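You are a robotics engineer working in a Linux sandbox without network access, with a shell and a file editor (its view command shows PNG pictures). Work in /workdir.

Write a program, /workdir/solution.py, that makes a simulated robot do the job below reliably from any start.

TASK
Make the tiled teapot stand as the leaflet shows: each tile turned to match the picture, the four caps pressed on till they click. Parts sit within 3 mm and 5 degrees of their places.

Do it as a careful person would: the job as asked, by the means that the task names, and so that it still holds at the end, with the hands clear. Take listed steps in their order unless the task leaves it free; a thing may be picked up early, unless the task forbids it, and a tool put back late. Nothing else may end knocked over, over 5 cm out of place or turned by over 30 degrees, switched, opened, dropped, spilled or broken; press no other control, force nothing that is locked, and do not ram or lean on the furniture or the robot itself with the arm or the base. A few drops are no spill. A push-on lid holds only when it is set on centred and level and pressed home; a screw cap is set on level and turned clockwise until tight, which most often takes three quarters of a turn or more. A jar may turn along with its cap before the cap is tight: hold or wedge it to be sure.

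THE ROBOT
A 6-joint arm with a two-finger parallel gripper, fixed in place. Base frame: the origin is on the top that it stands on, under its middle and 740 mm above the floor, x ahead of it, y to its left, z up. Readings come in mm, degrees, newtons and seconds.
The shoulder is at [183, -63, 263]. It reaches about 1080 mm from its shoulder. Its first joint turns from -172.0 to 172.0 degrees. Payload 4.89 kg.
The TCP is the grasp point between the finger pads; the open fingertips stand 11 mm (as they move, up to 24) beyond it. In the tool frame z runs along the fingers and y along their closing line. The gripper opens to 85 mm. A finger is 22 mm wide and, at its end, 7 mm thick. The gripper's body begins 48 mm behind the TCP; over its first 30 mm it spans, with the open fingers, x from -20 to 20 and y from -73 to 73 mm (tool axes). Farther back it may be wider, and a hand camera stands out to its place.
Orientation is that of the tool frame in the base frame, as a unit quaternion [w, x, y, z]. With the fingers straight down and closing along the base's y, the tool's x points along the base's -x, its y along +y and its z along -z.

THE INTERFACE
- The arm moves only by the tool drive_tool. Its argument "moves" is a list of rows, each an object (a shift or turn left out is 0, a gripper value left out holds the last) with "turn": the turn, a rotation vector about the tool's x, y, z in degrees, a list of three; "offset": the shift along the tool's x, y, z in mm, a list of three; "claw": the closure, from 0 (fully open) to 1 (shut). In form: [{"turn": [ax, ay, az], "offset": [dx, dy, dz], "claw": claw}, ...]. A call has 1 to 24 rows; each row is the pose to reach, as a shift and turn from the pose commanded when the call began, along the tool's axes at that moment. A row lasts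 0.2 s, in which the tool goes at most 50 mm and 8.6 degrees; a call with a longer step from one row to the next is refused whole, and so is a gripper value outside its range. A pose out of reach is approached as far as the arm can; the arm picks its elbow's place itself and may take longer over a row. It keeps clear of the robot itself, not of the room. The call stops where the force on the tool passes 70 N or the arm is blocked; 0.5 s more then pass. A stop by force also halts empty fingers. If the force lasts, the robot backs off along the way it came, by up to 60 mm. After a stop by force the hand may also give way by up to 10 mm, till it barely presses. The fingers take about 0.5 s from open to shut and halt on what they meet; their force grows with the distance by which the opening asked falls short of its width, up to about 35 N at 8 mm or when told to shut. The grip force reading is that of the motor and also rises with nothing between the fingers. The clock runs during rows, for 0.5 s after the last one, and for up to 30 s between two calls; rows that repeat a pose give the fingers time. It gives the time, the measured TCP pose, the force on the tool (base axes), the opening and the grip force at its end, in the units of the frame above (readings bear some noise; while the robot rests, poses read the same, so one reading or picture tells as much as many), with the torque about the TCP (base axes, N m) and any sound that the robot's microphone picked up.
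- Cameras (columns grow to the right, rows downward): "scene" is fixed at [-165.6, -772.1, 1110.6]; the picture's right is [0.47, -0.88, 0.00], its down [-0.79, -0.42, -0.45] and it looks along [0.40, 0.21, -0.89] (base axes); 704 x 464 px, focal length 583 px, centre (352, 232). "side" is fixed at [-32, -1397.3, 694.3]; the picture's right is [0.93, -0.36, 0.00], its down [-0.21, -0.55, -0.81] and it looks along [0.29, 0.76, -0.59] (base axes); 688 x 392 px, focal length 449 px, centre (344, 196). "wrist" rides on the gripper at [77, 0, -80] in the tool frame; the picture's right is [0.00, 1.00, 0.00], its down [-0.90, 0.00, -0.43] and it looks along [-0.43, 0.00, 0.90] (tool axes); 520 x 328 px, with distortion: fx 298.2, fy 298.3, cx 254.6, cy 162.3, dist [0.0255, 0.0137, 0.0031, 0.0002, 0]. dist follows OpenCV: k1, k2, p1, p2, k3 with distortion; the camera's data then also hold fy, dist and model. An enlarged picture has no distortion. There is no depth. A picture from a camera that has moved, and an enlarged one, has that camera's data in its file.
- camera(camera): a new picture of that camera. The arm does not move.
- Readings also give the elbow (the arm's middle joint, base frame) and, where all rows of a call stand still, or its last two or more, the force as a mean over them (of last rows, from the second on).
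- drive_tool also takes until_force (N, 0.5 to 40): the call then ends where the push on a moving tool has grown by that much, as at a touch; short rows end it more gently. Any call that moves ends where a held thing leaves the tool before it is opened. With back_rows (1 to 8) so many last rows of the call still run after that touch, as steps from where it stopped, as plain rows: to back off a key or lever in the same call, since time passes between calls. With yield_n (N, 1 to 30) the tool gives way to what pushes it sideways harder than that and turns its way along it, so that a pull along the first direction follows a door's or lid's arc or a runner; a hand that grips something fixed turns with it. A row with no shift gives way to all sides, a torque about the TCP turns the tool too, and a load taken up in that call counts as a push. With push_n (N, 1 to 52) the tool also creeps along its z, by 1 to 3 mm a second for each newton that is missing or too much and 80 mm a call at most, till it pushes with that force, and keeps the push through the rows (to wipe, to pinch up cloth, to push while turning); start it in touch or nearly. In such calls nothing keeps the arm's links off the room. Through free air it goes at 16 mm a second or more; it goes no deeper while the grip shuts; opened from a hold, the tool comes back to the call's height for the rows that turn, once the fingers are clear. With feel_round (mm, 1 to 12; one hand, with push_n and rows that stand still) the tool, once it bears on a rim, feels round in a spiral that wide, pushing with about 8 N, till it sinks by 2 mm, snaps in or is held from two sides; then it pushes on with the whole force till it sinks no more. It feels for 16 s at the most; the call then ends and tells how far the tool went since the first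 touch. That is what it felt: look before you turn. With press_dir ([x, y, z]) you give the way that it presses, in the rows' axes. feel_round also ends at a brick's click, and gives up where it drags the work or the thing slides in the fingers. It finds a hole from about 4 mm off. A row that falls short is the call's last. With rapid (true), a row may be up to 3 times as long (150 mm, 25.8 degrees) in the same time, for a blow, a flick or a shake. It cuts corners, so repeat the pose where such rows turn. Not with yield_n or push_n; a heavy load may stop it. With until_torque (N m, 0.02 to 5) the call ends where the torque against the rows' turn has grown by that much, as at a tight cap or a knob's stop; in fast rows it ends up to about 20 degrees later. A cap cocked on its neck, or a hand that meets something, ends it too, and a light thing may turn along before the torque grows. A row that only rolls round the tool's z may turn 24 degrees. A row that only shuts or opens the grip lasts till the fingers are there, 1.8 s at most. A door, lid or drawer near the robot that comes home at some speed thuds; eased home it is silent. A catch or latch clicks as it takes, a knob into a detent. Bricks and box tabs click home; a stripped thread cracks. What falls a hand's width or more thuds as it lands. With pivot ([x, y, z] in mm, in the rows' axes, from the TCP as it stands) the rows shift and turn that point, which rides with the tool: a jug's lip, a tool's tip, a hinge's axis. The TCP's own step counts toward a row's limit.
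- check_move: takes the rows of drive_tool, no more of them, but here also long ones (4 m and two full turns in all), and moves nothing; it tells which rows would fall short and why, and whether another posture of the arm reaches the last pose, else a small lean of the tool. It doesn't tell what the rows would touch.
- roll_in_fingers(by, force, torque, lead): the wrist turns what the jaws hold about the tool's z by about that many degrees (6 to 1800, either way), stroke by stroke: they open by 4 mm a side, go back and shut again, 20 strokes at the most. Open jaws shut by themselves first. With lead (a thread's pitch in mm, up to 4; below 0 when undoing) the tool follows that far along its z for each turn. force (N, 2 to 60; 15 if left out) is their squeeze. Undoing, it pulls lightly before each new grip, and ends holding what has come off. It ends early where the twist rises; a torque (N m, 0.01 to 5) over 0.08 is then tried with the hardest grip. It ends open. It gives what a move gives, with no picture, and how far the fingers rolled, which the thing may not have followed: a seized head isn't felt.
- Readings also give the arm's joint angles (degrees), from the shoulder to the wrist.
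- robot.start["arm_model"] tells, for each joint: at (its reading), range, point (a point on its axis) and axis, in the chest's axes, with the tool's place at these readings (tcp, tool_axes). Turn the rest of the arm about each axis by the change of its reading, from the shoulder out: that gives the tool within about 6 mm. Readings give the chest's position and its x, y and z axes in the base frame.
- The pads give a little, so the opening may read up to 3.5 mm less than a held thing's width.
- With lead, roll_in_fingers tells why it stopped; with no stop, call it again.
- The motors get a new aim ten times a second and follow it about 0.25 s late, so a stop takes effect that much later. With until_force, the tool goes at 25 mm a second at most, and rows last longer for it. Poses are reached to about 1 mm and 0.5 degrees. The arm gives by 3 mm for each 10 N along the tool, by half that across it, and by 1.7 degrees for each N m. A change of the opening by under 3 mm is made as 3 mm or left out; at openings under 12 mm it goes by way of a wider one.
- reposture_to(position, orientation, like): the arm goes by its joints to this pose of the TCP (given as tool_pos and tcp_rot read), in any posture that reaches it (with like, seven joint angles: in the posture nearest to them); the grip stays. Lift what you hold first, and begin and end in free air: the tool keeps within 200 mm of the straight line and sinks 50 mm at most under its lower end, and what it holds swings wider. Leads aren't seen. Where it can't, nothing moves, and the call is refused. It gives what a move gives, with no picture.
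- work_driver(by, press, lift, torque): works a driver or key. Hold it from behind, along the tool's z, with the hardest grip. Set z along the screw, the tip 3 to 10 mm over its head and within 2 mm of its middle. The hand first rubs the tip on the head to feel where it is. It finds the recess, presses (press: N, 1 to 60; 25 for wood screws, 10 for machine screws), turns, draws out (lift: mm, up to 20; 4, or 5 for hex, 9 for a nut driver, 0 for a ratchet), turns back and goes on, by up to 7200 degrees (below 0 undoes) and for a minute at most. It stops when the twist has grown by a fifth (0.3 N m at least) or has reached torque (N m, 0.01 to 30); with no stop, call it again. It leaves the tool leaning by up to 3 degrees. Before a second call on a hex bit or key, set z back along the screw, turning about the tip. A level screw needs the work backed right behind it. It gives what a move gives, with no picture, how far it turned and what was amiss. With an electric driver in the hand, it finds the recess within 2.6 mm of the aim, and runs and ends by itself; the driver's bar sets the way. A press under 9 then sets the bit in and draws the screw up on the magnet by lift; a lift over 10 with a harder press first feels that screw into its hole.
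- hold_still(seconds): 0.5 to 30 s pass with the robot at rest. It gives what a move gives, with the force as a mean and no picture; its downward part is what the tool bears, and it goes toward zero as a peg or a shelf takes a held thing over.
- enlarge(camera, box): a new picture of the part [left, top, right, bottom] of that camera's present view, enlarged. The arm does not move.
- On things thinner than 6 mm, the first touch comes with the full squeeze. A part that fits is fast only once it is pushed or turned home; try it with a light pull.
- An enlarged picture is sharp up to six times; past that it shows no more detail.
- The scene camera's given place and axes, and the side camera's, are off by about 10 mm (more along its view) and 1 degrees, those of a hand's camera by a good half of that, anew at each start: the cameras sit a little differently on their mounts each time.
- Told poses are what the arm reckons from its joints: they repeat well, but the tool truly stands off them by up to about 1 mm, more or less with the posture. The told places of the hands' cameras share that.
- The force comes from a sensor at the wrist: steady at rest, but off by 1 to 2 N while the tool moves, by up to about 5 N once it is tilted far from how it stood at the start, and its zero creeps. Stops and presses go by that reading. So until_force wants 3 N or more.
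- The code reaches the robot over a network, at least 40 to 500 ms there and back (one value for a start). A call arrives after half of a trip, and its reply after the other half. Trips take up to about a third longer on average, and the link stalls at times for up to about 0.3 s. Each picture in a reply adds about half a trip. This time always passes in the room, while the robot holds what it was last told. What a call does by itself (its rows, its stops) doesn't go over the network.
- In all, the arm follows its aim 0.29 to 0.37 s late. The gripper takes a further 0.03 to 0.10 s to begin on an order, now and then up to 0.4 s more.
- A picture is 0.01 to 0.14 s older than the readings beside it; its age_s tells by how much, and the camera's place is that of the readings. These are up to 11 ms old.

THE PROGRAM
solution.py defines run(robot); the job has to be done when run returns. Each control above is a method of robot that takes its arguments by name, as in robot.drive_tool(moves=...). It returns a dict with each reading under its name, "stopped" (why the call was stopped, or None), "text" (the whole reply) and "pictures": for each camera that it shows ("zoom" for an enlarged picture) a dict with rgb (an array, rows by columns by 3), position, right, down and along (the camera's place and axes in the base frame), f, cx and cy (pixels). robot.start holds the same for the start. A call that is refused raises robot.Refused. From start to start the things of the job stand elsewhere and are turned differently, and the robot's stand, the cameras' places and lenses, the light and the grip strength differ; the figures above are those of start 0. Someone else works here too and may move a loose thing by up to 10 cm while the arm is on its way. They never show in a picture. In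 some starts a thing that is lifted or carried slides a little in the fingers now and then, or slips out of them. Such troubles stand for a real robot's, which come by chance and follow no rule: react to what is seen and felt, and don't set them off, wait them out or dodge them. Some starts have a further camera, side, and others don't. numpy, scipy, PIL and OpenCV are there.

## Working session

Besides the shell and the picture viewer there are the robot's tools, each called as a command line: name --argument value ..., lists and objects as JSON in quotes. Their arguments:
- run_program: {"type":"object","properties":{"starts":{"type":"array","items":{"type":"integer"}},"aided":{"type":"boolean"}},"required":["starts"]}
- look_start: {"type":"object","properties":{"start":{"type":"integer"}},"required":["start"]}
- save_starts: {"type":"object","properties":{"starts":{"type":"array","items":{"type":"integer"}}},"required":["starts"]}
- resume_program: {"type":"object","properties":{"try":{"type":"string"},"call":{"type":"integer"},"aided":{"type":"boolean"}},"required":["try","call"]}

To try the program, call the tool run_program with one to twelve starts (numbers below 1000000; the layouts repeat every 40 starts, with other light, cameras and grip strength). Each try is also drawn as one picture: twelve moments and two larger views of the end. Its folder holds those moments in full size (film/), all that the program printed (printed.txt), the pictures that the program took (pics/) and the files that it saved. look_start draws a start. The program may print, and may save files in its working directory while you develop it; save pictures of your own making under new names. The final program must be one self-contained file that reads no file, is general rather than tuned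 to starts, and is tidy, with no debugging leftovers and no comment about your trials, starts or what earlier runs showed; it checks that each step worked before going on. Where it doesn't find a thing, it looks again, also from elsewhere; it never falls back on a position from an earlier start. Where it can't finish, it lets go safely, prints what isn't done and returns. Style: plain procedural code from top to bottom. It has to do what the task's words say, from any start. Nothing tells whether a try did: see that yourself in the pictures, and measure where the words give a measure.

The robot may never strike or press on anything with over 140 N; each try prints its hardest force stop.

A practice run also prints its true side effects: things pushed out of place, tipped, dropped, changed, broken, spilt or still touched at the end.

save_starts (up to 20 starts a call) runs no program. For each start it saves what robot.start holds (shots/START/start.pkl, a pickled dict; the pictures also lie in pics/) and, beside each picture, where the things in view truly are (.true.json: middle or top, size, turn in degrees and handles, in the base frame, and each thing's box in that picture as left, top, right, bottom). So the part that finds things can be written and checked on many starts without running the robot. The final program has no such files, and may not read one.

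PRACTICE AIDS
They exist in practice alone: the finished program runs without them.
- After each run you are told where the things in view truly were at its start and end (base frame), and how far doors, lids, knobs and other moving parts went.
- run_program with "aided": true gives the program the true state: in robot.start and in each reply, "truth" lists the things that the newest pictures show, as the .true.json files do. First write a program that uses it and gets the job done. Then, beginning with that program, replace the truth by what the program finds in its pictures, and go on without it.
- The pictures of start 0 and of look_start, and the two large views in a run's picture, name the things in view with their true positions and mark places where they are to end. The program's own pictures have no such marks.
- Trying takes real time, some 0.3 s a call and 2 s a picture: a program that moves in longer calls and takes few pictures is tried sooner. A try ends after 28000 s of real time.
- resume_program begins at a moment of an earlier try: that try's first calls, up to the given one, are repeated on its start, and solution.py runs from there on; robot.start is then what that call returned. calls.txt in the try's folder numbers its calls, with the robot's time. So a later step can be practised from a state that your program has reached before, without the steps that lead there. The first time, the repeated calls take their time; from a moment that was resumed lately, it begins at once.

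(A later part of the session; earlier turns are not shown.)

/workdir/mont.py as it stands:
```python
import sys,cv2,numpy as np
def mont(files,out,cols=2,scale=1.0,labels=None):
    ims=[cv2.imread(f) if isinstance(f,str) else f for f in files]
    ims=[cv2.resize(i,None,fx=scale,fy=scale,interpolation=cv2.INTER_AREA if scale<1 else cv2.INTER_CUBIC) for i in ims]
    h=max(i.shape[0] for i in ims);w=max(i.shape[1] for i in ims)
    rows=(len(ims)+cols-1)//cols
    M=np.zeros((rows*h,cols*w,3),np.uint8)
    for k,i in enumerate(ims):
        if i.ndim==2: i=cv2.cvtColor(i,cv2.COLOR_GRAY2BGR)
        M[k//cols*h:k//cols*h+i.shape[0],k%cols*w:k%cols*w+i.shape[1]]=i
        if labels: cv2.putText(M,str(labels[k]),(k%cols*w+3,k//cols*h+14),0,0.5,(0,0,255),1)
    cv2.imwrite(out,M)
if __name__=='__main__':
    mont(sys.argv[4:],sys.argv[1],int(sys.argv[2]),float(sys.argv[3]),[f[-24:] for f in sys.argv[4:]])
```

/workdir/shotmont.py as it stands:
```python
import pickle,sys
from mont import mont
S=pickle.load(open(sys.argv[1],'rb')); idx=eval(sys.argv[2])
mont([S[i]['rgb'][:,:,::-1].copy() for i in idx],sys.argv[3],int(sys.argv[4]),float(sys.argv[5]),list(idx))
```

```bash
cd /workdir; D=runs/005_start1; cat $D/printed.txt | cut -c1-170
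```

```text
go [ 330. -500.   90.] err [-0.4  0.3  0. ] [-0.11  0.11 -0.  ] None [0.2, -0.7, 0.6] 85.1 t 2.5 1.4
r5 [ 0.12  4.5  -3.56] act [-0.1  4.5 -3.8] err [-0.22 -0.   -0.24]
r5 [ 4.49 -1.88 -0.77] act [ 4.5 -2.1 -1. ] err [ 0.01 -0.22 -0.23]
r5 [ 3.28 -0.91  0.5 ] act [ 4.  -0.9  0.1] err [ 0.72  0.01 -0.4 ]
r5 [-4.72  2.54  0.38] act [-4.5  2.5  0. ] err [ 0.22 -0.04 -0.38]
r5 [-1.7   2.88 -1.97] act [-1.1  3.1 -1.9] err [0.6  0.22 0.07]
r5 [-0.47 -3.66 -0.97] act [-0.2 -3.3 -0.9] err [0.27 0.36 0.07]
r5 [-2.97 -2.38  2.5 ] act [-2.7 -2.7  3. ] err [ 0.27 -0.32  0.5 ]
r5 [-2.2  -0.15  4.81] act [-2.5 -0.3  4.9] err [-0.3  -0.15  0.09]
r5 [4.62 2.25 0.41] act [4.6 2.6 0.3] err [-0.02  0.35 -0.11]
r5 [-2.23 -3.39  4.7 ] act [-1.9 -3.5  4.8] err [ 0.33 -0.11  0.1 ]
r5 [ 0.16 -3.84  1.23] act [ 0.6 -3.8  1. ] err [ 0.44  0.04 -0.23]
r5 [2.77 1.13 4.17] act [2.4 1.2 3.9] err [-0.37  0.07 -0.27]
r5 [-4.6   0.29 -0.41] act [-4.2  0.5 -0.8] err [ 0.4   0.21 -0.39]
r5 [-4.38  1.41  3.53] act [-4.4  1.3  3.7] err [-0.02 -0.11  0.17]
r5 [ 0.93 -2.4   3.4 ] act [ 0.6 -2.5  3.5] err [-0.33 -0.1   0.1 ]
r5 [0.09 0.11 2.53] act [-0.1  0.   2.7] err [-0.19 -0.11  0.17]
r5 [-3.52  3.2   1.83] act [-3.7  3.3  2.1] err [-0.18  0.1   0.27]
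r5 [ 2.87 -3.08  3.02] act [ 3.  -3.4  3. ] err [ 0.13 -0.32 -0.02]
r5 [-3.09 -4.18  3.55] act [-2.7 -4.1  3.1] err [ 0.39  0.08 -0.45]
r5 [ 3.61  3.77 -0.28] act [3.6 3.5 0.1] err [-0.01 -0.27  0.38]
r5 [-2.26 -4.93  1.46] act [-2.6 -4.7  1.4] err [-0.34  0.23 -0.06]
r5 [ 2.2   3.36 -2.18] act [ 2.1  3.2 -2.4] err [-0.1  -0.16 -0.22]
r5 [-2.85  1.39  3.05] act [-2.9  1.7  2.8] err [-0.05  0.31 -0.25]
r5 [ 4.64 -3.49 -0.18] act [ 4.5 -3.5 -0.3] err [-0.14 -0.01 -0.12]
r5 [ 3.95 -0.77  0.9 ] act [ 3.6 -1.   0.7] err [-0.35 -0.23 -0.2 ]
r5 [-4.76  1.73  4.19] act [-4.3  2.2  4.2] err [0.46 0.47 0.01]
r5 [3.27 3.86 1.6 ] act [3.2 3.9 1.4] err [-0.07  0.04 -0.2 ]
r5 [-2.54  2.69 -2.88] act [-2.3  2.8 -2.7] err [0.24 0.11 0.18]
r5 [ 3.31 -4.37  3.25] act [ 3.6 -4.5  3.2] err [ 0.29 -0.13 -0.05]
r5 [-3.35 -1.25 -1.83] act [-3.3 -1.3 -1.9] err [ 0.05 -0.05 -0.07]
r1 [ 0.46 -0.77 -0.25] act [ 0.6 -0.8 -0.9] err [ 0.14 -0.03 -0.65]
r1 [-1.19 -0.57 -0.19] act [-1.2 -0.6  0.3] err [-0.01 -0.03  0.49]
r1 [-0.95  0.32 -0.29] act [-1.2  0.  -0.6] err [-0.25 -0.32 -0.31]
r1 [ 0.54  0.37 -0.17] act [ 0.8 -0.1 -0.4] err [ 0.26 -0.47 -0.23]
r1 [0.88 0.32 0.74] act [ 0.6 -0.1  0.7] err [-0.28 -0.42 -0.04]
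r1 [-0.38  0.1  -0.73] act [-0.6 -0.1 -1. ] err [-0.22 -0.2  -0.27]
r1 [ 1.19 -0.62 -0.58] act [ 1.5 -1.4 -0.8] err [ 0.31 -0.78 -0.22]
r1 [-1.02 -0.58  0.63] act [-0.6 -1.2  0.3] err [ 0.42 -0.62 -0.33]
r1 [ 0.47 -0.89 -0.3 ] act [ 0.4 -1.1 -0.7] err [-0.07 -0.21 -0.4 ]
r1 [-0.19  0.4  -0.11] act [-0.4  0.  -0.8] err [-0.21 -0.4  -0.69]
r1 [0.21 0.82 0.54] act [ 0.7 -0.1  0.4] err [ 0.49 -0.92 -0.14]
r1 [-0.32 -0.12 -0.32] act [-0.4 -0.1 -0.7] err [-0.08  0.02 -0.38]
r1 [-0.94 -0.71 -0.52] act [-0.5 -1.2 -0.7] err [ 0.44 -0.49 -0.18]
r1 [-0.45 -0.45  0.18] act [-0.5 -1.2 -0.7] err [-0.05 -0.75 -0.88]
r1 [1.13 0.66 0.7 ] act [1.1 0.7 0.1] err [-0.03  0.04 -0.6 ]
r1 [0.62 0.23 1.  ] act [1.1 0.6 0.1] err [ 0.48  0.37 -0.9 ]
r1 [ 0.46  0.   -1.01] act [ 1.2 -0.2 -1.5] err [ 0.74 -0.2  -0.49]
r1 [-0.03 -0.69 -0.88] act [-0.3 -1.2 -1.6] err [-0.27 -0.51 -0.72]
r1 [ 0.01  0.68 -0.49] act [ 0.   0.5 -1.3] err [-0.01 -0.18 -0.81]
r1 [ 0.65  0.06 -0.84] act [ 0.6 -0.2 -1.2] err [-0.05 -0.26 -0.36]
a [ 2.79 -0.59 -1.23] act [ 2.6 -0.5 -1.4] err [-0.19  0.09 -0.17]
down [ 2.79 -0.59 18.77] act [ 2.5 -0.5 18.6] err [-0.29  0.09 -0.17]
a [ 2.08 -2.25  1.4 ] act [ 2.2 -2.2  1. ] err [ 0.12  0.05 -0.4 ]
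down [ 2.08 -2.25 21.4 ] act [ 2.3 -2.4 20.9] err [ 0.22 -0.15 -0.5 ]
a [-1.87 -0.65 -1.61] act [-1.8 -0.6 -1.9] err [ 0.07  0.05 -0.29]
down [-1.87 -0.65 18.39] act [-1.9 -0.7 17.8] err [-0.03 -0.05 -0.59]
a [ 2.05 -0.66  2.85] act [ 2.2 -1.1  2.5] err [ 0.15 -0.44 -0.35]
down [ 2.05 -0.66 22.85] act [ 2.2 -0.1 22.3] err [ 0.15  0.56 -0.55]
a [0.75 1.16 0.13] act [0.7 1.2 0. ] err [-0.05  0.04 -0.13]
down [ 0.75  1.16 20.13] act [ 0.6  0.7 19.9] err [-0.15 -0.46 -0.23]
a [-1.15 -0.63  2.65] act [-1.9 -0.7  2.5] err [-0.75 -0.07 -0.15]
down [-1.15 -0.63 22.65] act [-1.  -0.8 22.1] err [ 0.15 -0.17 -0.55]
a [-1.79  2.93  1.55] act [-1.6  2.6  1.5] err [ 0.19 -0.33 -0.05]
down [-1.79  2.93 21.55] act [-1.6  2.3 21.6] err [ 0.19 -0.63  0.05]
a [-0.84  0.85 -0.71] act [-0.9  0.7 -1.2] err [-0.06 -0.15 -0.49]
down [-0.84  0.85 19.29] act [-0.8  0.7 18.6] err [ 0.04 -0.15 -0.69]
away [-2.37  0.08 -9.67] act [ -1.9   0.  -10. ] err [ 0.47 -0.08 -0.33]
back [0. 0. 0.] act [ 0.1 -0.4 -0.5] err [ 0.1 -0.4 -0.5]
away [-0.13  9.43 -4.29] act [ 0.3  9.  -4.6] err [ 0.43 -0.43 -0.31]
back [0. 0. 0.] act [-0.2 -0.4 -0.2] err [-0.2 -0.4 -0.2]
away [ 4.96 -1.14 -5.81] act [ 5.2 -1.2 -6.5] err [ 0.24 -0.06 -0.69]
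back [0. 0. 0.] act [-0.1 -0.3 -1. ] err [-0.1 -0.3 -1. ]
away [ 8.1  -9.66 -3.93] act [ 8.4 -9.9 -4.1] err [ 0.3  -0.24 -0.17]
back [0. 0. 0.] act [ 0.2 -0.3 -0.9] err [ 0.2 -0.3 -0.9]
away [ 9.98 -4.76  6.98] act [ 9.8 -4.9  6.2] err [-0.18 -0.14 -0.78]
back [0. 0. 0.] act [ 0.1 -0.1 -1. ] err [ 0.1 -0.1 -1. ]
away [2.11 6.12 2.61] act [1.9 5.7 2. ] err [-0.21 -0.42 -0.61]
back [0. 0. 0.] act [ 0.3 -0.2  0.1] err [ 0.3 -0.2  0.1]
z2 [0. 0. 2.] act [ 0.1 -0.4  1.8] err [ 0.1 -0.4 -0.2]
z2 [0. 0. 4.] act [ 0.1 -0.3  3.7] err [ 0.1 -0.3 -0.3]
z2 [0. 0. 6.] act [ 0.1 -0.4  5.6] err [ 0.1 -0.4 -0.4]
z2 [0. 0. 8.] act [ 0.  -0.2  7.8] err [ 0.  -0.2 -0.2]
z2 [ 0.  0. 10.] act [ 0.  -0.4  9.7] err [ 0.  -0.4 -0.3]
z2 [ 0.  0. 12.] act [-0.1 -0.3 12. ] err [-0.1 -0.3  0. ]
z2 [ 0.  0. 14.] act [ 0.  -0.3 13.8] err [ 0.  -0.3 -0.2]
z2 [ 0.  0. 16.] act [ 0.1 -0.3 15.8] err [ 0.1 -0.3 -0.2]
z2 [ 0.  0. 18.] act [ 0.1 -0.3 17.6] err [ 0.1 -0.3 -0.4]
z2 [ 0.  0. 20.] act [-0.1 -0.3 19.7] err [-0.1 -0.3 -0.3]
z2 [ 0.  0. 22.] act [ 0.  -0.3 21.7] err [ 0.  -0.3 -0.3]
z2 [ 0.  0. 24.] act [-0.2 -0.2 23.7] err [-0.2 -0.2 -0.3]
```

```bash
cd /workdir; python3 - <<'E'
import pickle,numpy as np
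L=pickle.load(open('runs/005_start1/log.pkl','rb'))
P=np.array([l[2] for l in L])[:78];C=np.array([l[1] for l in L])[:78]
g=np.arange(-2.2,2.2,0.025)
best=[]
for kz in np.arange(0,2.2,0.02):
    K=np.stack(np.meshgrid(g,g,[kz]),-1).reshape(-1,3)
    K=K[np.linalg.norm(K,axis=1)>0.45]
    a=np.abs(np.exp(2j*np.pi*K@P.T).mean(1))
    i=a.argmax();best.append((a[i].round(2),K[i].round(2)))
best.sort(key=lambda b:-b[0]);print(best[:8])
E=P-C;print(E.mean(0),E.std(0))
D=np.diff(P,axis=0)
for ax in range(3):
    ks=np.arange(0.4,3,0.01);a=np.abs(np.exp(2j*np.pi*np.outer(ks,D[:,ax])).mean(1));print(ax,ks[a.argmax()],a.max())
    dc=(C[1:]-P[:-1])[:,ax]
    o=np.argsort(dc);print([(float(dc[i].round(1)),float(D[i,ax].round(1))) for i in o])
E
```

```text
[(np.float64(0.4), array([ 1.57, -0.38,  1.36])), (np.float64(0.4), array([-2.13,  0.05,  1.72])), (np.float64(0.39), array([ 0.07, -0.85,  0.04])), (np.float64(0.39), array([0.87, 0.7 , 0.2 ])), (np.float64(0.39), array([ 0.52, -1.55,  0.28])), (np.float64(0.39), array([ 0.55, -1.55,  0.32])), (np.float64(0.39), array([0.12, 0.22, 0.56])), (np.float64(0.39), array([0.52, 0.57, 0.92]))]
[ 0.06510289 -0.13913522 -0.27647076] [0.28016632 0.2772378  0.32749349]
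0 2.800000000000002 0.24730014456153032
[(-9.8, -9.7), (-8.7, -8.5), (-8.4, -8.2), (-8.4, -7.9), (-7.0, -6.6), (-7.0, -6.9), (-6.8, -6.5), (-6.1, -5.7), (-5.9, -6.2), (-5.7, -5.5), (-5.2, -5.3), (-4.9, -5.0), (-4.2, -4.1), (-3.4, -3.6), (-2.8, -2.5), (-2.5, -2.1), (-1.9, -1.6), (-1.8, -1.8), (-1.7, -2.5), (-1.6, -1.1), (-1.4, -1.5), (-1.2, -1.5), (-1.2, -0.5), (-1.0, -1.1), (-1.0, -1.2), (-0.8, -0.6), (-0.6, 0.1), (-0.6, -0.8), (-0.6, -0.9), (-0.5, -0.1), (-0.5, -0.7), (-0.5, 0.0), (-0.4, -0.3), (-0.3, -0.5), (-0.2, 0.2), (-0.2, 0.0), (-0.2, -0.2), (-0.2, 0.0), (-0.1, 0.1), (-0.1, -0.1), (0.1, -0.1), (0.1, 0.0), (0.1, 0.1), (0.1, -0.2), (0.2, -0.1), (0.3, 0.0), (0.3, 0.3), (0.5, 0.2), (0.6, 1.1), (0.6, 0.9), (0.6, 0.6), (0.8, 0.9), (0.8, 0.7), (1.1, 1.0), (1.6, 1.6), (1.7, 2.0), (1.8, 2.1), (1.9, 2.0), (2.0, 1.8), (2.1, 2.5), (2.2, 1.8), (2.2, 2.0), (2.8, 3.4), (3.8, 3.9), (3.9, 4.1), (4.6, 4.6), (4.8, 4.7), (5.2, 5.4), (5.3, 5.0), (5.6, 5.9), (6.3, 6.3), (6.6, 6.7), (7.1, 7.1), (7.5, 7.4), (7.6, 7.5), (8.2, 8.5), (9.8, 9.6)]
1 0.6300000000000002 0.244542697758851
[(-9.4, -9.6), (-9.0, -9.4), (-8.4, -8.2), (-7.2, -7.3), (-6.8, -6.4), (-6.4, -6.7), (-6.4, -6.6), (-6.0, -6.1), (-5.7, -5.9), (-5.2, -5.2), (-4.5, -4.6), (-3.7, -3.8), (-1.8, -1.5), (-1.8, -1.7), (-1.5, -1.6), (-1.3, -1.4), (-1.2, -1.1), (-0.9, -0.7), (-0.8, -0.7), (-0.7, -0.8), (-0.6, -0.7), (-0.6, -1.1), (-0.6, -0.8), (-0.5, -1.3), (-0.5, -1.0), (-0.5, -0.1), (-0.4, -0.7), (-0.4, -0.3), (-0.3, -0.3), (-0.1, 0.0), (-0.1, -0.2), (-0.0, -0.1), (-0.0, -0.5), (-0.0, 0.0), (0.0, -0.4), (0.0, -0.4), (0.1, -0.1), (0.1, 0.0), (0.2, 0.0), (0.2, 0.2), (0.3, 0.1), (0.3, -0.3), (0.4, -0.1), (0.4, 0.6), (0.4, 0.0), (0.4, 1.0), (0.5, 0.5), (0.8, 0.0), (0.8, -0.1), (0.8, 0.2), (0.9, 0.8), (0.9, 0.6), (0.9, 0.6), (1.2, 1.2),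 (1.2, 0.9), (1.3, 1.3), (1.5, 1.1), (1.7, 1.7), (1.8, 1.8), (1.9, 1.9), (1.9, 1.7), (2.5, 2.9), (2.6, 2.4), (2.6, 2.5), (2.7, 2.5), (2.7, 3.2), (3.2, 3.3), (3.3, 3.2), (3.4, 3.4), (3.7, 3.4), (4.9, 4.8), (4.9, 5.0), (6.2, 5.8), (7.9, 7.6), (8.1, 7.9), (9.8, 9.4), (9.9, 9.6)]
2 0.9700000000000005 0.41623346130358013
[(-28.3, -28.6), (-22.5, -22.8), (-22.3, -22.8), (-22.2, -22.3), (-20.6, -20.6), (-17.3, -17.4), (-17.2, -17.6), (-15.0, -15.3), (-6.2, -7.2), (-5.6, -6.3), (-5.0, -5.1), (-4.5, -4.6), (-4.3, -4.7), (-4.3, -4.1), (-3.8, -4.1), (-3.6, -3.8), (-3.6, -3.8), (-3.4, -3.0), (-3.0, -3.1), (-2.9, -3.1), (-2.6, -2.8), (-2.0, -1.9), (-2.0, -1.9), (-1.4, -1.7), (-1.1, -1.6), (-1.0, -0.8), (-0.9, -0.6), (-0.7, -1.1), (-0.6, -1.0), (-0.6, -0.9), (-0.3, -0.2), (-0.0, -0.2), (0.2, 0.0), (0.3, -0.1), (0.4, 0.2), (0.4, 0.2), (0.5, 0.1), (0.6, 0.1), (0.6, -0.1), (0.6, -0.1), (0.7, 1.2), (0.9, 0.0), (0.9, 0.0), (0.9, 0.9), (0.9, 1.0), (1.1, 0.3), (1.1, 1.1), (1.2, 1.0), (1.3, 1.2), (1.4, 1.3), (1.4, 0.8), (1.4, 1.1), (1.5, 1.1), (1.7, 1.0), (1.8, 1.9), (3.0, 2.8), (3.2, 2.9), (3.4, 3.9), (3.5, 3.5), (3.6, 3.0), (4.1, 3.2), (4.3, 4.5), (4.4, 4.5), (4.6, 4.4), (5.5, 5.2), (6.0, 5.9), (6.5, 5.5), (7.9, 7.1), (10.0, 9.5), (20.0, 20.1), (20.1, 19.9), (20.1, 19.6), (20.2, 20.0), (20.3, 19.7), (20.3, 19.8), (20.4, 19.9), (20.5, 19.8)]
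```

```bash
cd /workdir; cat > lib0.py <<'E'
import time, pickle
import numpy as np, cv2
from scipy.spatial.transform import Rotation as Ro
def pose_of(r):
    q=r["tcp_rot"]; T=np.eye(4); T[:3,:3]=Ro.from_quat([q[1],q[2],q[3],q[0]]).as_matrix(); T[:3,3]=r["tool_pos"]; return T
def down(x,y,z,yaw,pitch=0,roll=0):
    "yaw: heading of tool x (camera side)"
    T=np.eye(4); T[:3,:3]=(Ro.from_euler('z',yaw,degrees=True)*Ro.from_euler('x',180,degrees=True)*Ro.from_euler('y',pitch,degrees=True)*Ro.from_euler('x',roll,degrees=True)).as_matrix(); T[:3,3]=x,y,z; return T
class S: shots=[]
def init(robot):
    S.r=robot.start; S.cmd=pose_of(S.r); S.robot=robot
    w=S.r["pictures"]["wrist"]; C=np.eye(4);C[:3,:3]=np.array([w["right"],w["down"],w["along"]]).T;C[:3,3]=w["position"]
    S.X=np.linalg.inv(S.cmd)@C
def go(T,claw=None,step=45,turn=8,quiet=True,**kw):
    D=np.linalg.inv(S.cmd)@T
    rv=Ro.from_matrix(D[:3,:3]).as_rotvec(degrees=True)
    n=int(max(1,np.ceil(np.linalg.norm(D[:3,3])/step),np.ceil(np.linalg.norm(rv)/turn)))
    m=min(n,23)
    rows=[dict(turn=(rv*k/n).tolist(),offset=(D[:3,3]*k/n).tolist(),**({} if claw is None else {"claw":claw})) for k in list(range(1,m+1))+[m]]
    S.r=S.robot.drive_tool(moves=rows,**kw)
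    M=np.eye(4);M[:3,:3]=Ro.from_rotvec(rv*m/n,degrees=True).as_matrix();M[:3,3]=D[:3,3]*m/n
    S.cmd=S.cmd@M
    bad=S.r["stopped"] or "out of reach" in S.r["text"]
    if bad: S.cmd=pose_of(S.r)
    if bad or not quiet: print("go",T[:3,3].round(1),"at",S.r["tool_pos"],S.r["stopped"],[l for l in S.r["text"].split("\n") if "reach" in l],S.r["ft_force"],S.r["grip_width"],"t",S.r["time_s"])
    if n>m and not bad: go(T,claw,step,turn,quiet,**kw)
    return S.r
def shot(tag,at=None,zoom=1):
    box=[0,0,520,328]
    if at is not None:
        p=np.linalg.inv(S.cmd@S.X)@np.r_[at[:3],1]; u=254.6+298.2*p[0]/p[2]; v=162.3+298.2*p[1]/p[2]
        w,h=260/zoom,164/zoom; u=np.clip(u,w,520-w); v=np.clip(v,h,328-h)
        box=[int(u-w),int(v-h),int(u+w),int(v+h)]
    r=S.robot.enlarge(camera="wrist",box=box)
    p=dict(r["pictures"]["zoom"]); p["T"]=pose_of(S.r); p["cmd"]=S.cmd.copy(); p["truth"]=r.get("truth"); p["tag"]=tag; p["box"]=box; p["grip"]=S.r["grip_width"]; S.shots.append(p); return p
E
cat lib0.py > solution.py; cat >> solution.py <<'E'
def run(robot):
    init(robot)
    tr=robot.start["truth"]
    b=tr[0]; x,y=b["centre"][:2]; a=b["yaw"]-90
    for dy,yaw in ((250,180),(0,180),(-250,180)):
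        go(down(x+130,y+dy,380,yaw)); shot("leaf")
    go(down(x,y,380,180,-15)); shot("leaf")
    go(down(x,y,200,180,-30)); shot("leaf")
    B=down(x,y,20,a)
    for da,z,pitch,roll in ((0,130,0,0),(0,150,20,0),(0,120,-20,0),(0,130,0,20),(-90,130,0,0),(-180,130,0,0),(-90,200,0,-15)):
        go(down(x,y,z,a+da,pitch,roll)); shot("base")
        for sx in (-88,88):
            for sy in (-88,88): shot("base",B@[sx,sy,0,1],4)
    for name in ("flower","border","corner"):
        t=[t for t in tr if name in t["name"] and t["tilt"]==0]; t=min(t,key=lambda t:abs(t["centre"][0]-320)); c=t["centre"]
        for yaw,pitch in ((180,0),(180,25),(90,0),(20,0)):
            go(down(c[0],c[1],75,yaw,pitch)); shot(name,[c[0],c[1],22],2.2)
    for t in (tr[10],tr[12]):
        c=t["centre"]; yaw=t["yaw"]%180; Rr=down(c[0],c[1],20,yaw)
        for dy,pitch in ((0,0),(90,0),(90,-25),(-60,0)):
            go(down(c[0],c[1],95,yaw+dy,pitch)); shot("rail%d"%t["tilt"])
            for sx in (-78,78): shot("rail%d"%t["tilt"],Rr@[sx,0,0,1],4)
    t=tr[14]; c=t["centre"]
    for yaw,pitch in ((90,0),(180,0),(180,-30),(180,-45)):
        go(down(c[0],c[1],60,yaw,pitch)); shot("cap",c,5)
    go(down(x,y,70,180))
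    for w in (85,62,54,48,30,18,0):
        go(down(x,y,45,180),claw=1-w/85)
        go(down(x,y,22,180),step=1,until_force=3)
    go(down(x,y,70,180))
    pickle.dump(S.shots,open("shots.pkl","wb"))
E
```

```text
(no output)
```

run_program --starts '[16]' --aided true

```text
start 16: the program ran to its end; ended at 197 s after 132 calls; force stops 0; side effects: none; picture: runs/006_start16/film.png
truly, at the start (base frame, mm): slate base middle [330.0, -537.0, 18.0], turned -86.0 degrees; flower tile middle [346.0, -330.0, 16.0], turned -75.0 degrees; border tile middle [220.0, -174.0, 16.0], turned -2.0 degrees; corner tile middle [375.0, -242.0, 16.0], turned -95.0 degrees; border tile middle [309.0, -135.0, 16.0], turned 87.0 degrees; corner tile middle [220.0, -260.0, 16.0], turned 2.0 degrees; border tile middle [420.0, -384.0, 16.0], turned -157.0 degrees; corner tile middle [310.0, -260.0, 16.0], turned 88.0 degrees; border tile middle [433.0, -178.0, 16.0], turned 94.0 degrees; corner tile middle [220.0, -346.0, 16.0], turned -178.0 degrees; frame rail middle [263.0, -837.0, 16.0], turned -91.0 degrees; frame rail middle [315.0, -838.0, 16.0], turned -91.0 degrees; frame rail middle [372.0, -839.0, 16.0], turned -91.0 degrees; frame rail middle [424.0, -840.0, 16.0], turned -91.0 degrees; corner cap middle [124.0, -767.0, 6.0], turned -161.0 degrees; corner cap middle [228.0, -837.0, 15.0], turned -68.0 degrees
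truly, at the end (base frame, mm): slate base middle [330.0, -537.0, 18.0], turned -86.0 degrees; flower tile middle [346.0, -330.0, 16.0], turned -75.0 degrees; border tile middle [220.0, -174.0, 16.0], turned -2.0 degrees; corner tile middle [375.0, -242.0, 16.0], turned -95.0 degrees; border tile middle [309.0, -135.0, 16.0], turned 87.0 degrees; corner tile middle [220.0, -260.0, 16.0], turned 2.0 degrees; border tile middle [420.0, -384.0, 16.0], turned -157.0 degrees; corner tile middle [310.0, -260.0, 16.0], turned 88.0 degrees; border tile middle [433.0, -178.0, 16.0], turned 94.0 degrees; corner tile middle [220.0, -346.0, 16.0], turned -178.0 degrees; frame rail middle [263.0, -837.0, 16.0], turned -91.0 degrees; frame rail middle [315.0, -838.0, 16.0], turned -91.0 degrees; frame rail middle [372.0, -839.0, 16.0], turned -91.0 degrees; frame rail middle [424.0, -840.0, 16.0], turned -91.0 degrees; corner cap middle [124.0, -767.0, 6.0], turned -161.0 degrees; corner cap middle [228.0, -837.0, 15.0], turned -68.0 degrees
go [ 460. -787.  380.] at [459.4, -746.0, 378.8] None ['out of reach, approached as far as the arm can: row 6 (row 6: joint 3 at its end (1 is at the shoulder); short by 41.0 mm and 0.0 degrees)'] [-0.4, 0.2, 0.3] 85.2 t 8.2
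go [ 330. -537.   22.] at [330.9, -536.4, 24.9] stopped in row 24: the force on the tool changed by as much as was asked; the commanded pose now lies on the row's line, as far along as the tool got [] [-0.3, 0.4, 0.6] 85.2 t 166.9
go [ 330. -537.   22.] at [330.0, -537.5, 32.4] stopped in row 15: the force on the tool changed by as much as was asked; the commanded pose now lies on the row's line, as far along as the tool got [] [-0.3, 0.3, 0.9] 62.4 t 172.4
go [ 330. -537.   22.] at [330.2, -536.8, 34.1] stopped in row 14: the force on the tool changed by as much as was asked; the commanded pose now lies on the row's line, as far along as the tool got [] [-0.1, 0.1, 0.3] 54.5 t 177.4
go [ 330. -537.   22.] at [329.5, -537.2, 35.4] stopped in row 12: the force on the tool changed by as much as was asked; the commanded pose now lies on the row's line, as far along as the tool got [] [-0.1, 0.4, 0.7] 48.5 t 182.3
go [ 330. -537.   22.] at [330.3, -536.6, 37.3] stopped in row 10: the force on the tool changed by as much as was asked; the commanded pose now lies on the row's line, as far along as the tool got [] [-0.3, 0.1, 0.7] 30.5 t 186.5
go [ 330. -537.   22.] at [329.7, -537.4, 38.0] stopped in row 10: the force on the tool changed by as much as was asked; the commanded pose now lies on the row's line, as far along as the tool got [] [0.2, 0.3, 0.7] 18.5 t 190.8
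go [ 330. -537.   22.] at [330.4, -536.5, 37.8] stopped in row 10: the force on the tool changed by as much as was asked; the commanded pose now lies on the row's line, as far along as the tool got [] [-0.2, 0.4, 0.2] 0.0 t 195.2
```

```bash
cd /workdir; D=runs/006_start16; cat $D/printed.txt | sed 's/stopped in row.*got//' | cut -c1-200; python3 shotmont.py $D/shots.pkl '[0,1,2,3,4,5,6,9,41,45,49,50,58,59,60,72,76,77,78,79]' tmp/a.png 4 0.9
```

```text
go [ 460. -787.  380.] at [459.4, -746.0, 378.8] None ['out of reach, approached as far as the arm can: row 6 (row 6: joint 3 at its end (1 is at the shoulder); short by 41.0 mm and 0.0 degrees)'] [-0
go [ 330. -537.   22.] at [330.9, -536.4, 24.9]  [] [-0.3, 0.4, 0.6] 85.2 t 166.9
go [ 330. -537.   22.] at [330.0, -537.5, 32.4]  [] [-0.3, 0.3, 0.9] 62.4 t 172.4
go [ 330. -537.   22.] at [330.2, -536.8, 34.1]  [] [-0.1, 0.1, 0.3] 54.5 t 177.4
go [ 330. -537.   22.] at [329.5, -537.2, 35.4]  [] [-0.1, 0.4, 0.7] 48.5 t 182.3
go [ 330. -537.   22.] at [330.3, -536.6, 37.3]  [] [-0.3, 0.1, 0.7] 30.5 t 186.5
go [ 330. -537.   22.] at [329.7, -537.4, 38.0]  [] [0.2, 0.3, 0.7] 18.5 t 190.8
go [ 330. -537.   22.] at [330.4, -536.5, 37.8]  [] [-0.2, 0.4, 0.2] 0.0 t 195.2
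```

View /workdir/tmp/a.png

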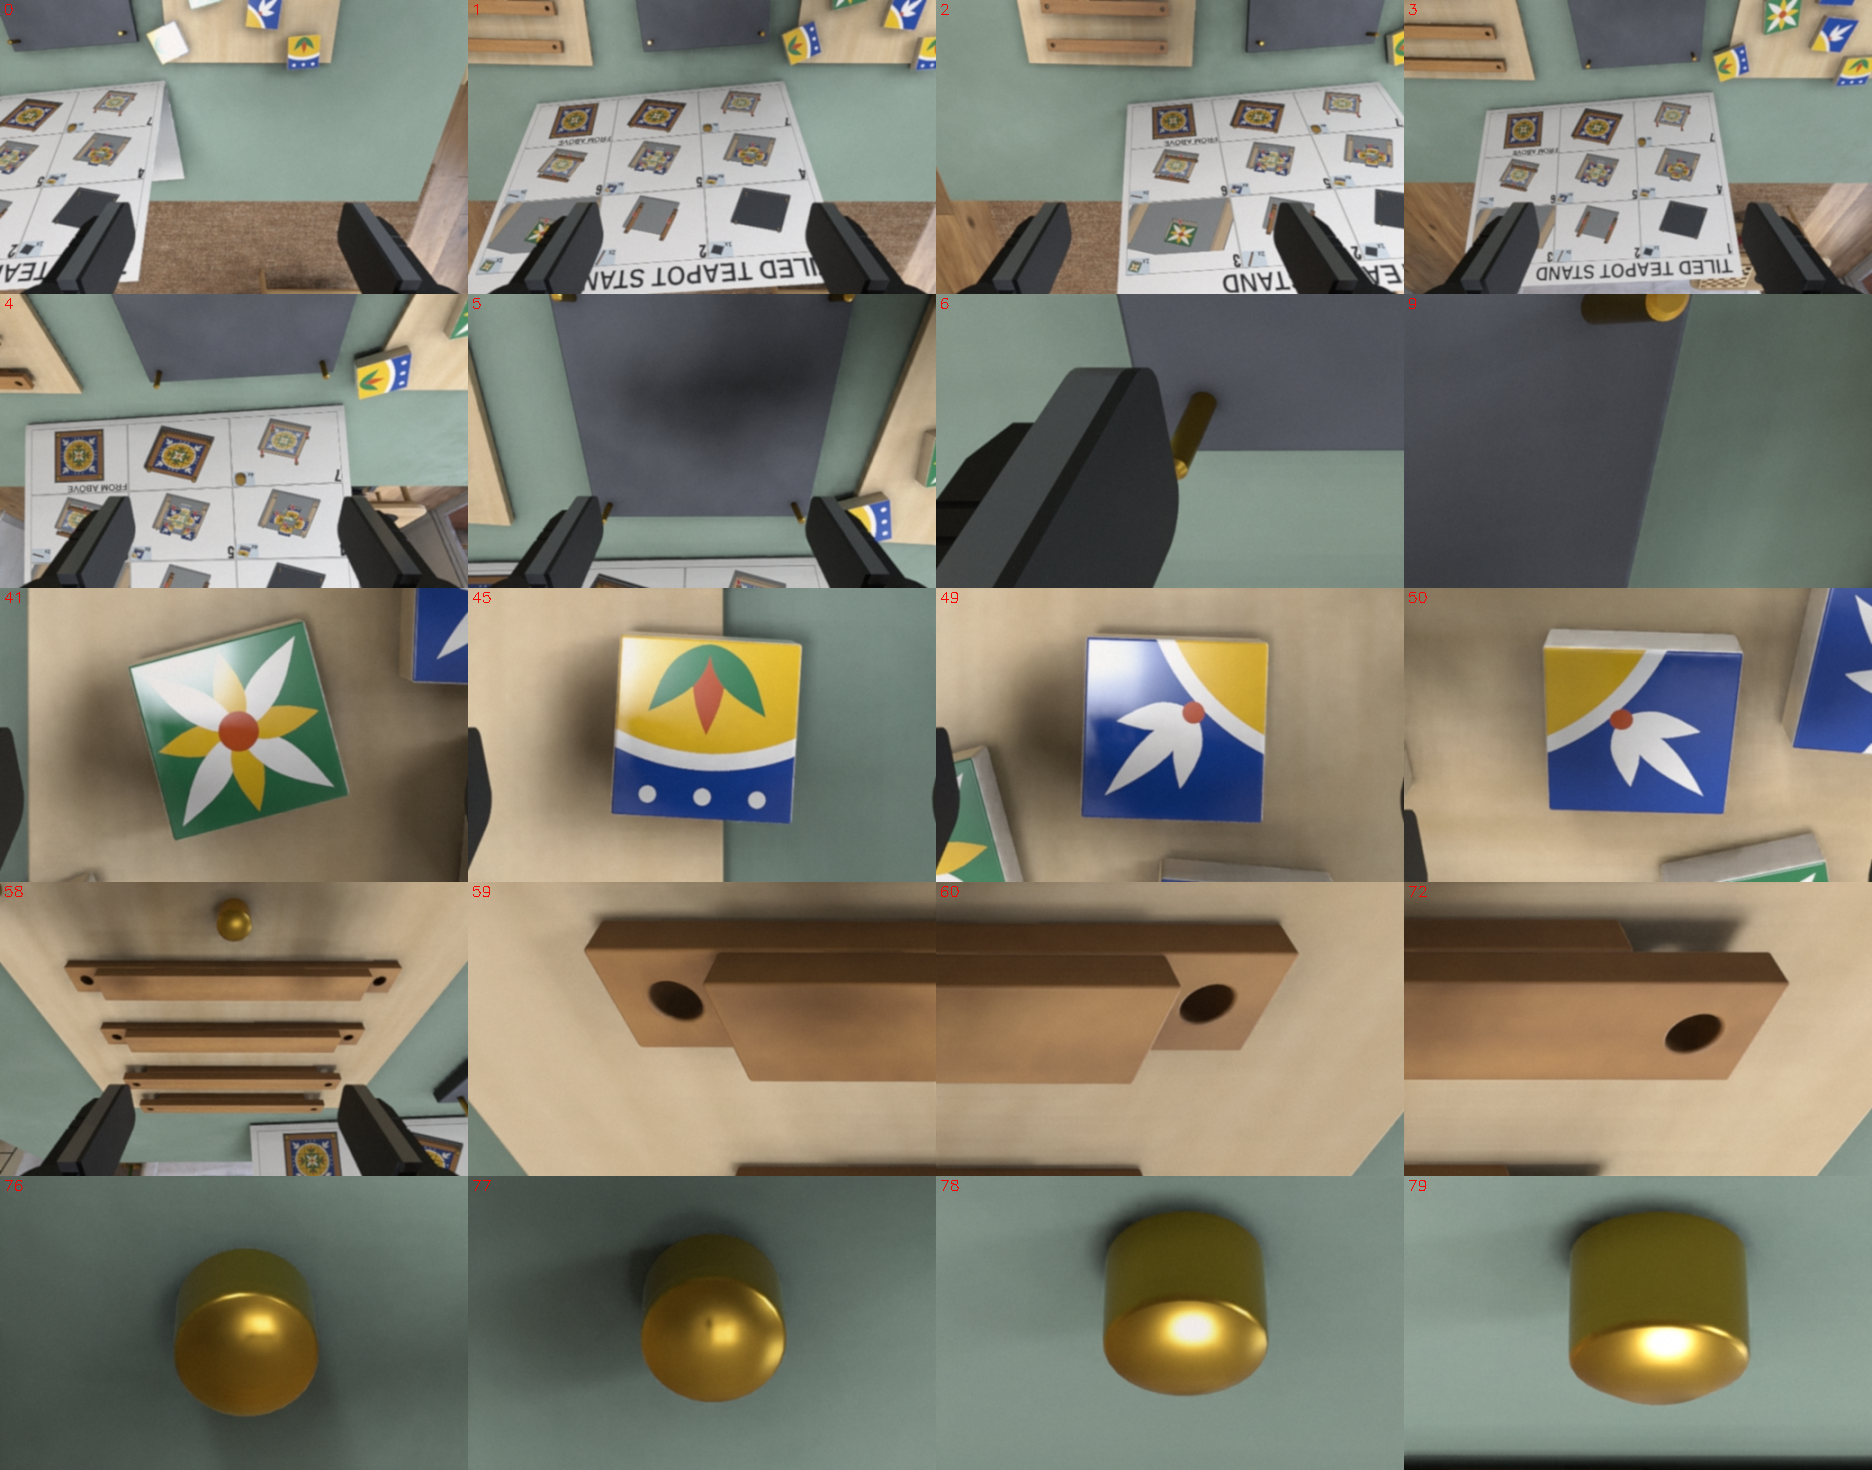

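```bash
cd /workdir; cat > ba.py <<'E'
import pickle,numpy as np,cv2,sys
from scipy.spatial.transform import Rotation as Ro
from scipy.optimize import least_squares
from scipy.ndimage import gaussian_filter1d
from mont import mont
np.set_printoptions(precision=3,suppress=True,linewidth=160)
def step(v):
    T=np.eye(4);T[:3,:3]=Ro.from_rotvec(v[3:6],degrees=True).as_matrix();T[:3,3]=v[:3];return T
def told(p):
    C=np.eye(4);C[:3,:3]=Ro.from_matrix(np.array([p["right"],p["down"],p["along"]]).T).as_matrix();C[:3,3]=p["position"];return C
def tr(T,P): return P@T[:3,:3].T+T[:3,3]
def proj(p,M,P,off=(0,0),fs=0):
    Q=tr(M,P);return Q[:,:2]/Q[:,2:]*p['f']*(1+fs)+[p['cx']+off[0],p['cy']+off[1]]
def search(p,uv,n,rng,feat):
    k=int(max(4,rng)); t=np.arange(-k-3,k+3.01,0.5)
    X=(uv[:,None]+t[None,:,None]*n[:,None]).astype(np.float32)
    h,w=p['rgb'].shape[:2]
    ok=((X>=1)&(X<[w-2,h-2])).all((1,2))
    S=cv2.remap(cv2.GaussianBlur(p['rgb'].astype(np.float32),(0,0),0.8),X[...,0],X[...,1],cv2.INTER_LINEAR)
    F=feat(S); g=-gaussian_filter1d(F,2,axis=1,order=1); g[:,:7]=0;g[:,-7:]=0
    i=g.argmax(1); r=np.arange(len(i)); i=np.clip(i,7,len(t)-8)
    J=i[:,None]+np.arange(-7,8); W=S[r[:,None],J]; d=W[:,0]-W[:,-1]
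    q=((W-W[:,-1:])*d[:,None]).sum(2)/((d*d).sum(1)[:,None]+1e-6)
    gq=np.maximum(-np.diff(q,axis=1),0)**2
    pos=t[i]+(gq*(np.arange(-7,7)+.5)*.5).sum(1)/(gq.sum(1)+1e-9)
    return pos,np.where(ok,g[r,i],0),W
def line(a,b,n,skip=0.03):
    s=np.linspace(skip,1-skip,n)[:,None];a=np.array(a,float);b=np.array(b,float);return a+(b-a)*s
slate=lambda S:-(S[...,1]-(S[...,0]+S[...,2])/2)/(S.mean(-1)+10)
brass=lambda S:((S[...,1]+S[...,0])/2-S[...,2])/(S.mean(-1)+10)
def base_edges(eye,d):
    H,Z,Pn,r=d[:4];P=[];N=[];F=[]
    for k in range(4):
        R=Ro.from_euler('z',90*k,degrees=True).as_matrix()
        if (R.T@eye)[0]<96:
            L=line([H-.8,-H,Z-.8],[H-.8,H,Z-.8],120)@R.T; n=np.cross(R[:,1],eye-L);n/=np.linalg.norm(n,axis=1)[:,None]
            P.append(L+.8*n);N.append(n);F+=[0]*120
        L=line([Pn,Pn,16],[Pn,Pn,34],12)@R.T
        for s in(-1,1):
            n=s*np.cross([0,0,1],eye-line([82,82,16],[82,82,34],12)@R.T);n/=np.linalg.norm(n,axis=1)[:,None]
            P.append(L+r*n);N.append(n);F+=[1]*12
    return np.vstack(P),np.vstack(N),np.array(F)
if __name__=='__main__':
    S=pickle.load(open('runs/006_start16/shots.pkl','rb'))
    V=[p for p in S if p['tag']=='base']
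    x=np.r_[np.zeros(6),330,-537,0,0,0,-86,97,14,82,3,0,0,0,np.zeros(21)]
    def MM(x,i): 
        C=told(V[i]);C[:3,3]+=x[19+3*(i//5):22+3*(i//5)]
        return np.linalg.inv(C@step(x[:6]))@step(x[6:12])
    for rng in(10,10,4,2,1,.6,.6):
        obs=[];ims=[]
        for i,p in enumerate(V):
            if rng>5 and i%5: continue
            M=MM(x,i);eye=np.linalg.inv(M)[:3,3];P,N,F=base_edges(eye,x[12:])
            uv=proj(p,M,P,x[16:18],x[18]);n=proj(p,M,P+.1*N,x[16:18],x[18])-uv;sc=np.linalg.norm(n,axis=1)*10;n/=sc[:,None]/10
            a=search(p,uv,n,rng*np.median(sc),slate);b=search(p,uv,n,rng*np.median(sc),brass)
            pos=np.where(F,b[0],a[0]);ok=np.where(F,b[1]>.05,a[1]>.012)
            obs.append((i,eye,ok,(uv+n*pos[:,None])[ok],n[ok],sc[ok]))
        free=[0,1,2,3,4,5,6,7,11]+([8,12,14,15,16,17,18]+list(range(19,40)) if rng<3 else [])
        def res(y):
            z=x.copy();z[free]=y;out=[]
            for i,eye,ok,q,n,sc in obs:
                P=base_edges(eye,z[12:])[0][ok]
                out.append(((proj(V[i],MM(z,i),P,z[16:18],z[18])-q)*n).sum(1)/sc)
            return np.r_[np.concatenate(out),z[19:]*.2]
        r=least_squares(res,x[free],loss='soft_l1',f_scale=rng/8,x_scale='jac',max_nfev=25);x[free]=r.x
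        print(rng,len(r.fun),np.median(abs(r.fun)).round(3),x[:19],x[18])
    print(x[19:].reshape(-1,3));np.save('tmp/cal16.npy',x)
E
python3 ba.py
```

```text
10 2408 0.16 [  -2.959    1.711    1.19     0.134    0.402    0.005  329.832 -536.623    0.       0.       0.     -85.764   97.      14.      82.       3.       0.
    0.       0.   ] 0.0
10 2372 0.165 [  -2.884    0.833    1.37    -0.051    0.375    0.011  329.795 -536.621    0.       0.       0.     -85.767   97.      14.      82.       3.       0.
    0.       0.   ] 0.0
4 3686 0.178 [  -2.776    1.084    1.36     0.045    0.342   -0.028  329.815 -536.588    0.       0.       0.     -85.723   97.      14.      82.       3.       0.
    0.       0.   ] 0.0
2 3714 0.083 [  -2.153   -0.082    0.68    -0.011    0.161   -0.114  329.831 -536.604   -1.811    0.       0.     -85.663   98.131   14.      82.939    2.736   -0.454
   -0.606   -0.001] -0.0013608884106651301
1 3706 0.084 [  -2.198    0.15     0.798    0.023    0.166   -0.114  329.838 -536.605   -1.589    0.       0.     -85.666   97.948   14.      82.741    2.743   -0.483
   -0.595   -0.001] -0.0009330436425744254
0.6 3700 0.082 [  -2.205    0.176    0.996    0.015    0.168   -0.13   329.842 -536.613   -1.364    0.       0.     -85.649   97.759   14.      82.568    2.744   -0.49
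   -0.594   -0.001] -0.0007949645573926928
0.6 3705 0.081 [  -2.218    0.176    1.019    0.011    0.17    -0.132  329.843 -536.615   -1.305    0.       0.     -85.648   97.715   14.      82.53     2.743   -0.497
   -0.595   -0.001] -0.0006959281208387216
[[-0.072  0.177  0.092]
 [ 0.064 -0.175 -0.102]
 [-0.07  -0.052  0.159]
 [-0.027  0.001  0.109]
 [-0.143 -0.008 -0.109]
 [ 0.026  0.022 -0.324]
 [ 0.251  0.034  0.114]]
```

```bash
cd /workdir; cat > ba2.py <<'E'
from ba import *
S=pickle.load(open('runs/006_start16/shots.pkl','rb'))
V=[p for p in S if p['tag']=='base']
x=np.load('tmp/cal16.npy')
ims=[]
for g in range(7):
  for sel in ([0],[1,2,3,4]):
    y=np.r_[np.zeros(6),82,3]
    M0=np.linalg.inv(told(V[5*g])@step(x[:6]))@step(x[6:12])
    for rng in (2,1,.6):
        obs=[]
        for i in sel:
            p=V[5*g+i]
            M=M0@step(y);eye=np.linalg.inv(M)[:3,3];P,N,F=base_edges(eye,[97,14,y[6],y[7]])
            uv=proj(p,M,P,(-.5,-.5));n=proj(p,M,P+.1*N,(-.5,-.5))-uv;sc=np.linalg.norm(n,axis=1)*10;n/=sc[:,None]/10
            a=search(p,uv,n,rng*np.median(sc),slate);b=search(p,uv,n,rng*np.median(sc),brass)
            pos=np.where(F,b[0],a[0]);ok=np.where(F,b[1]>.05,a[1]>.012)
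            obs.append((p,eye,ok,(uv+n*pos[:,None])[ok],n[ok],sc[ok]))
        def res(y):
            return np.concatenate([((proj(p,M0@step(y),base_edges(eye,[97,14,y[6],y[7]])[0][ok],(-.5,-.5))-q)*n).sum(1)/sc for p,eye,ok,q,n,sc in obs])
        r=least_squares(res,y,loss='cauchy',f_scale=rng/8);y=r.x
    print(g,sel,y,np.median(abs(r.fun)).round(3),V[5*g]['position'],V[5*g+4]['position'],V[5*g+4]['box'],V[5*g+4]['f'],V[5*g+4]['cx'],V[5*g+4]['cy'])
p=V[16];c=p['rgb'][:,:,::-1]
mont([V[i]['rgb'][:,:,::-1].copy() for i in (11,12,13,14)],'tmp/a.png',2,1.5)
E
python3 ba2.py
```

```text
0 [0] [ 0.238 -0.582  1.209  0.008  0.034  0.049 81.956  2.62 ] 0.052 [ 254.6 -542.5  208.1] [ 254.6 -542.5  208.1] [349, 0, 479, 82] 1193.3 -367.5 644.8
0 [1, 2, 3, 4] [ 0.199 -0.429  1.058  0.032  0.055  0.016 82.065  2.886] 0.009 [ 254.6 -542.5  208.1] [ 254.6 -542.5  208.1] [349, 0, 479, 82] 1193.3 -367.5 644.8
1 [0] [-0.124 -0.498  1.82  -0.016  0.157  0.056 81.709  2.565] 0.058 [ 285.  -539.4  249.3] [ 284.9 -539.4  249.3] [306, 34, 436, 116] 1192.1 -201.0 511.7
1 [1, 2, 3, 4] [-0.18  -0.257  1.365  0.004  0.033 -0.007 82.106  2.882] 0.011 [ 285.  -539.4  249.3] [ 284.9 -539.4  249.3] [306, 34, 436, 116] 1192.1 -201.0 511.7
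2 [0] [-0.028 -0.324  0.868 -0.193 -0.032 -0.02  82.293  2.547] 0.048 [ 233.1 -543.6  167.2] [ 233.1 -543.6  167.2] [390, 0, 520, 82] 1192.1 -521.1 642.2
2 [1, 2, 3, 4] [-0.036 -0.398  0.851  0.028  0.031  0.007 82.184  2.899] 0.011 [ 233.1 -543.6  167.2] [ 233.1 -543.6  167.2] [390, 0, 520, 82] 1192.1 -521.1 642.2
3 [0] [-0.039 -0.606  1.22  -0.032  0.094  0.042 81.803  2.635] 0.047 [ 252.6 -515.6  203. ] [ 252.6 -515.6  203. ] [390, 0, 520, 82] 1192.1 -521.1 642.2
3 [1, 2, 3, 4] [-0.156 -0.512  1.18   0.018  0.033  0.004 81.944  2.863] 0.01 [ 252.6 -515.6  203. ] [ 252.6 -515.6  203. ] [390, 0, 520, 82] 1192.1 -521.1 642.2
4 [0] [-0.734  0.156  1.492  0.011 -0.03  -0.018 81.416  2.485] 0.045 [ 325.2 -460.7  208.2] [ 325.2 -460.7  208.1] [30, 0, 160, 82] 1192.1 888.1 644.4
4 [1, 2, 3, 4] [-0.412  0.111  1.162 -0.071 -0.058 -0.023 82.089  2.874] 0.013 [ 325.2 -460.7  208.2] [ 325.2 -460.7  208.1] [30, 0, 160, 82] 1192.1 888.1 644.4
5 [0] [ 0.132  0.526  1.551 -0.     0.113  0.027 81.82   2.622] 0.047 [ 406.4 -530.4  208.1] [ 406.4 -530.3  208.1] [80, 204, 210, 286] 1196.8 695.2 -164.3
5 [1, 2, 3, 4] [-0.102  0.303  1.354 -0.062  0.013  0.019 82.184  2.825] 0.018 [ 406.4 -530.4  208.1] [ 406.4 -530.3  208.1] [80, 204, 210, 286] 1196.8 695.2 -164.3
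6 [0] [-0.439 -0.311  1.959 -0.093  0.263 -0.033 82.006  2.626] 0.073 [ 304.8 -462.4  276. ] [ 304.9 -462.4  276. ] [0, 0, 130, 82] 1192.1 1002.4 642.8
6 [1, 2, 3, 4] [-0.297 -0.317  1.099 -0.062 -0.041 -0.029 82.097  2.849] 0.013 [ 304.8 -462.4  276. ] [ 304.9 -462.4  276. ] [0, 0, 130, 82] 1192.1 1002.4 642.8
```

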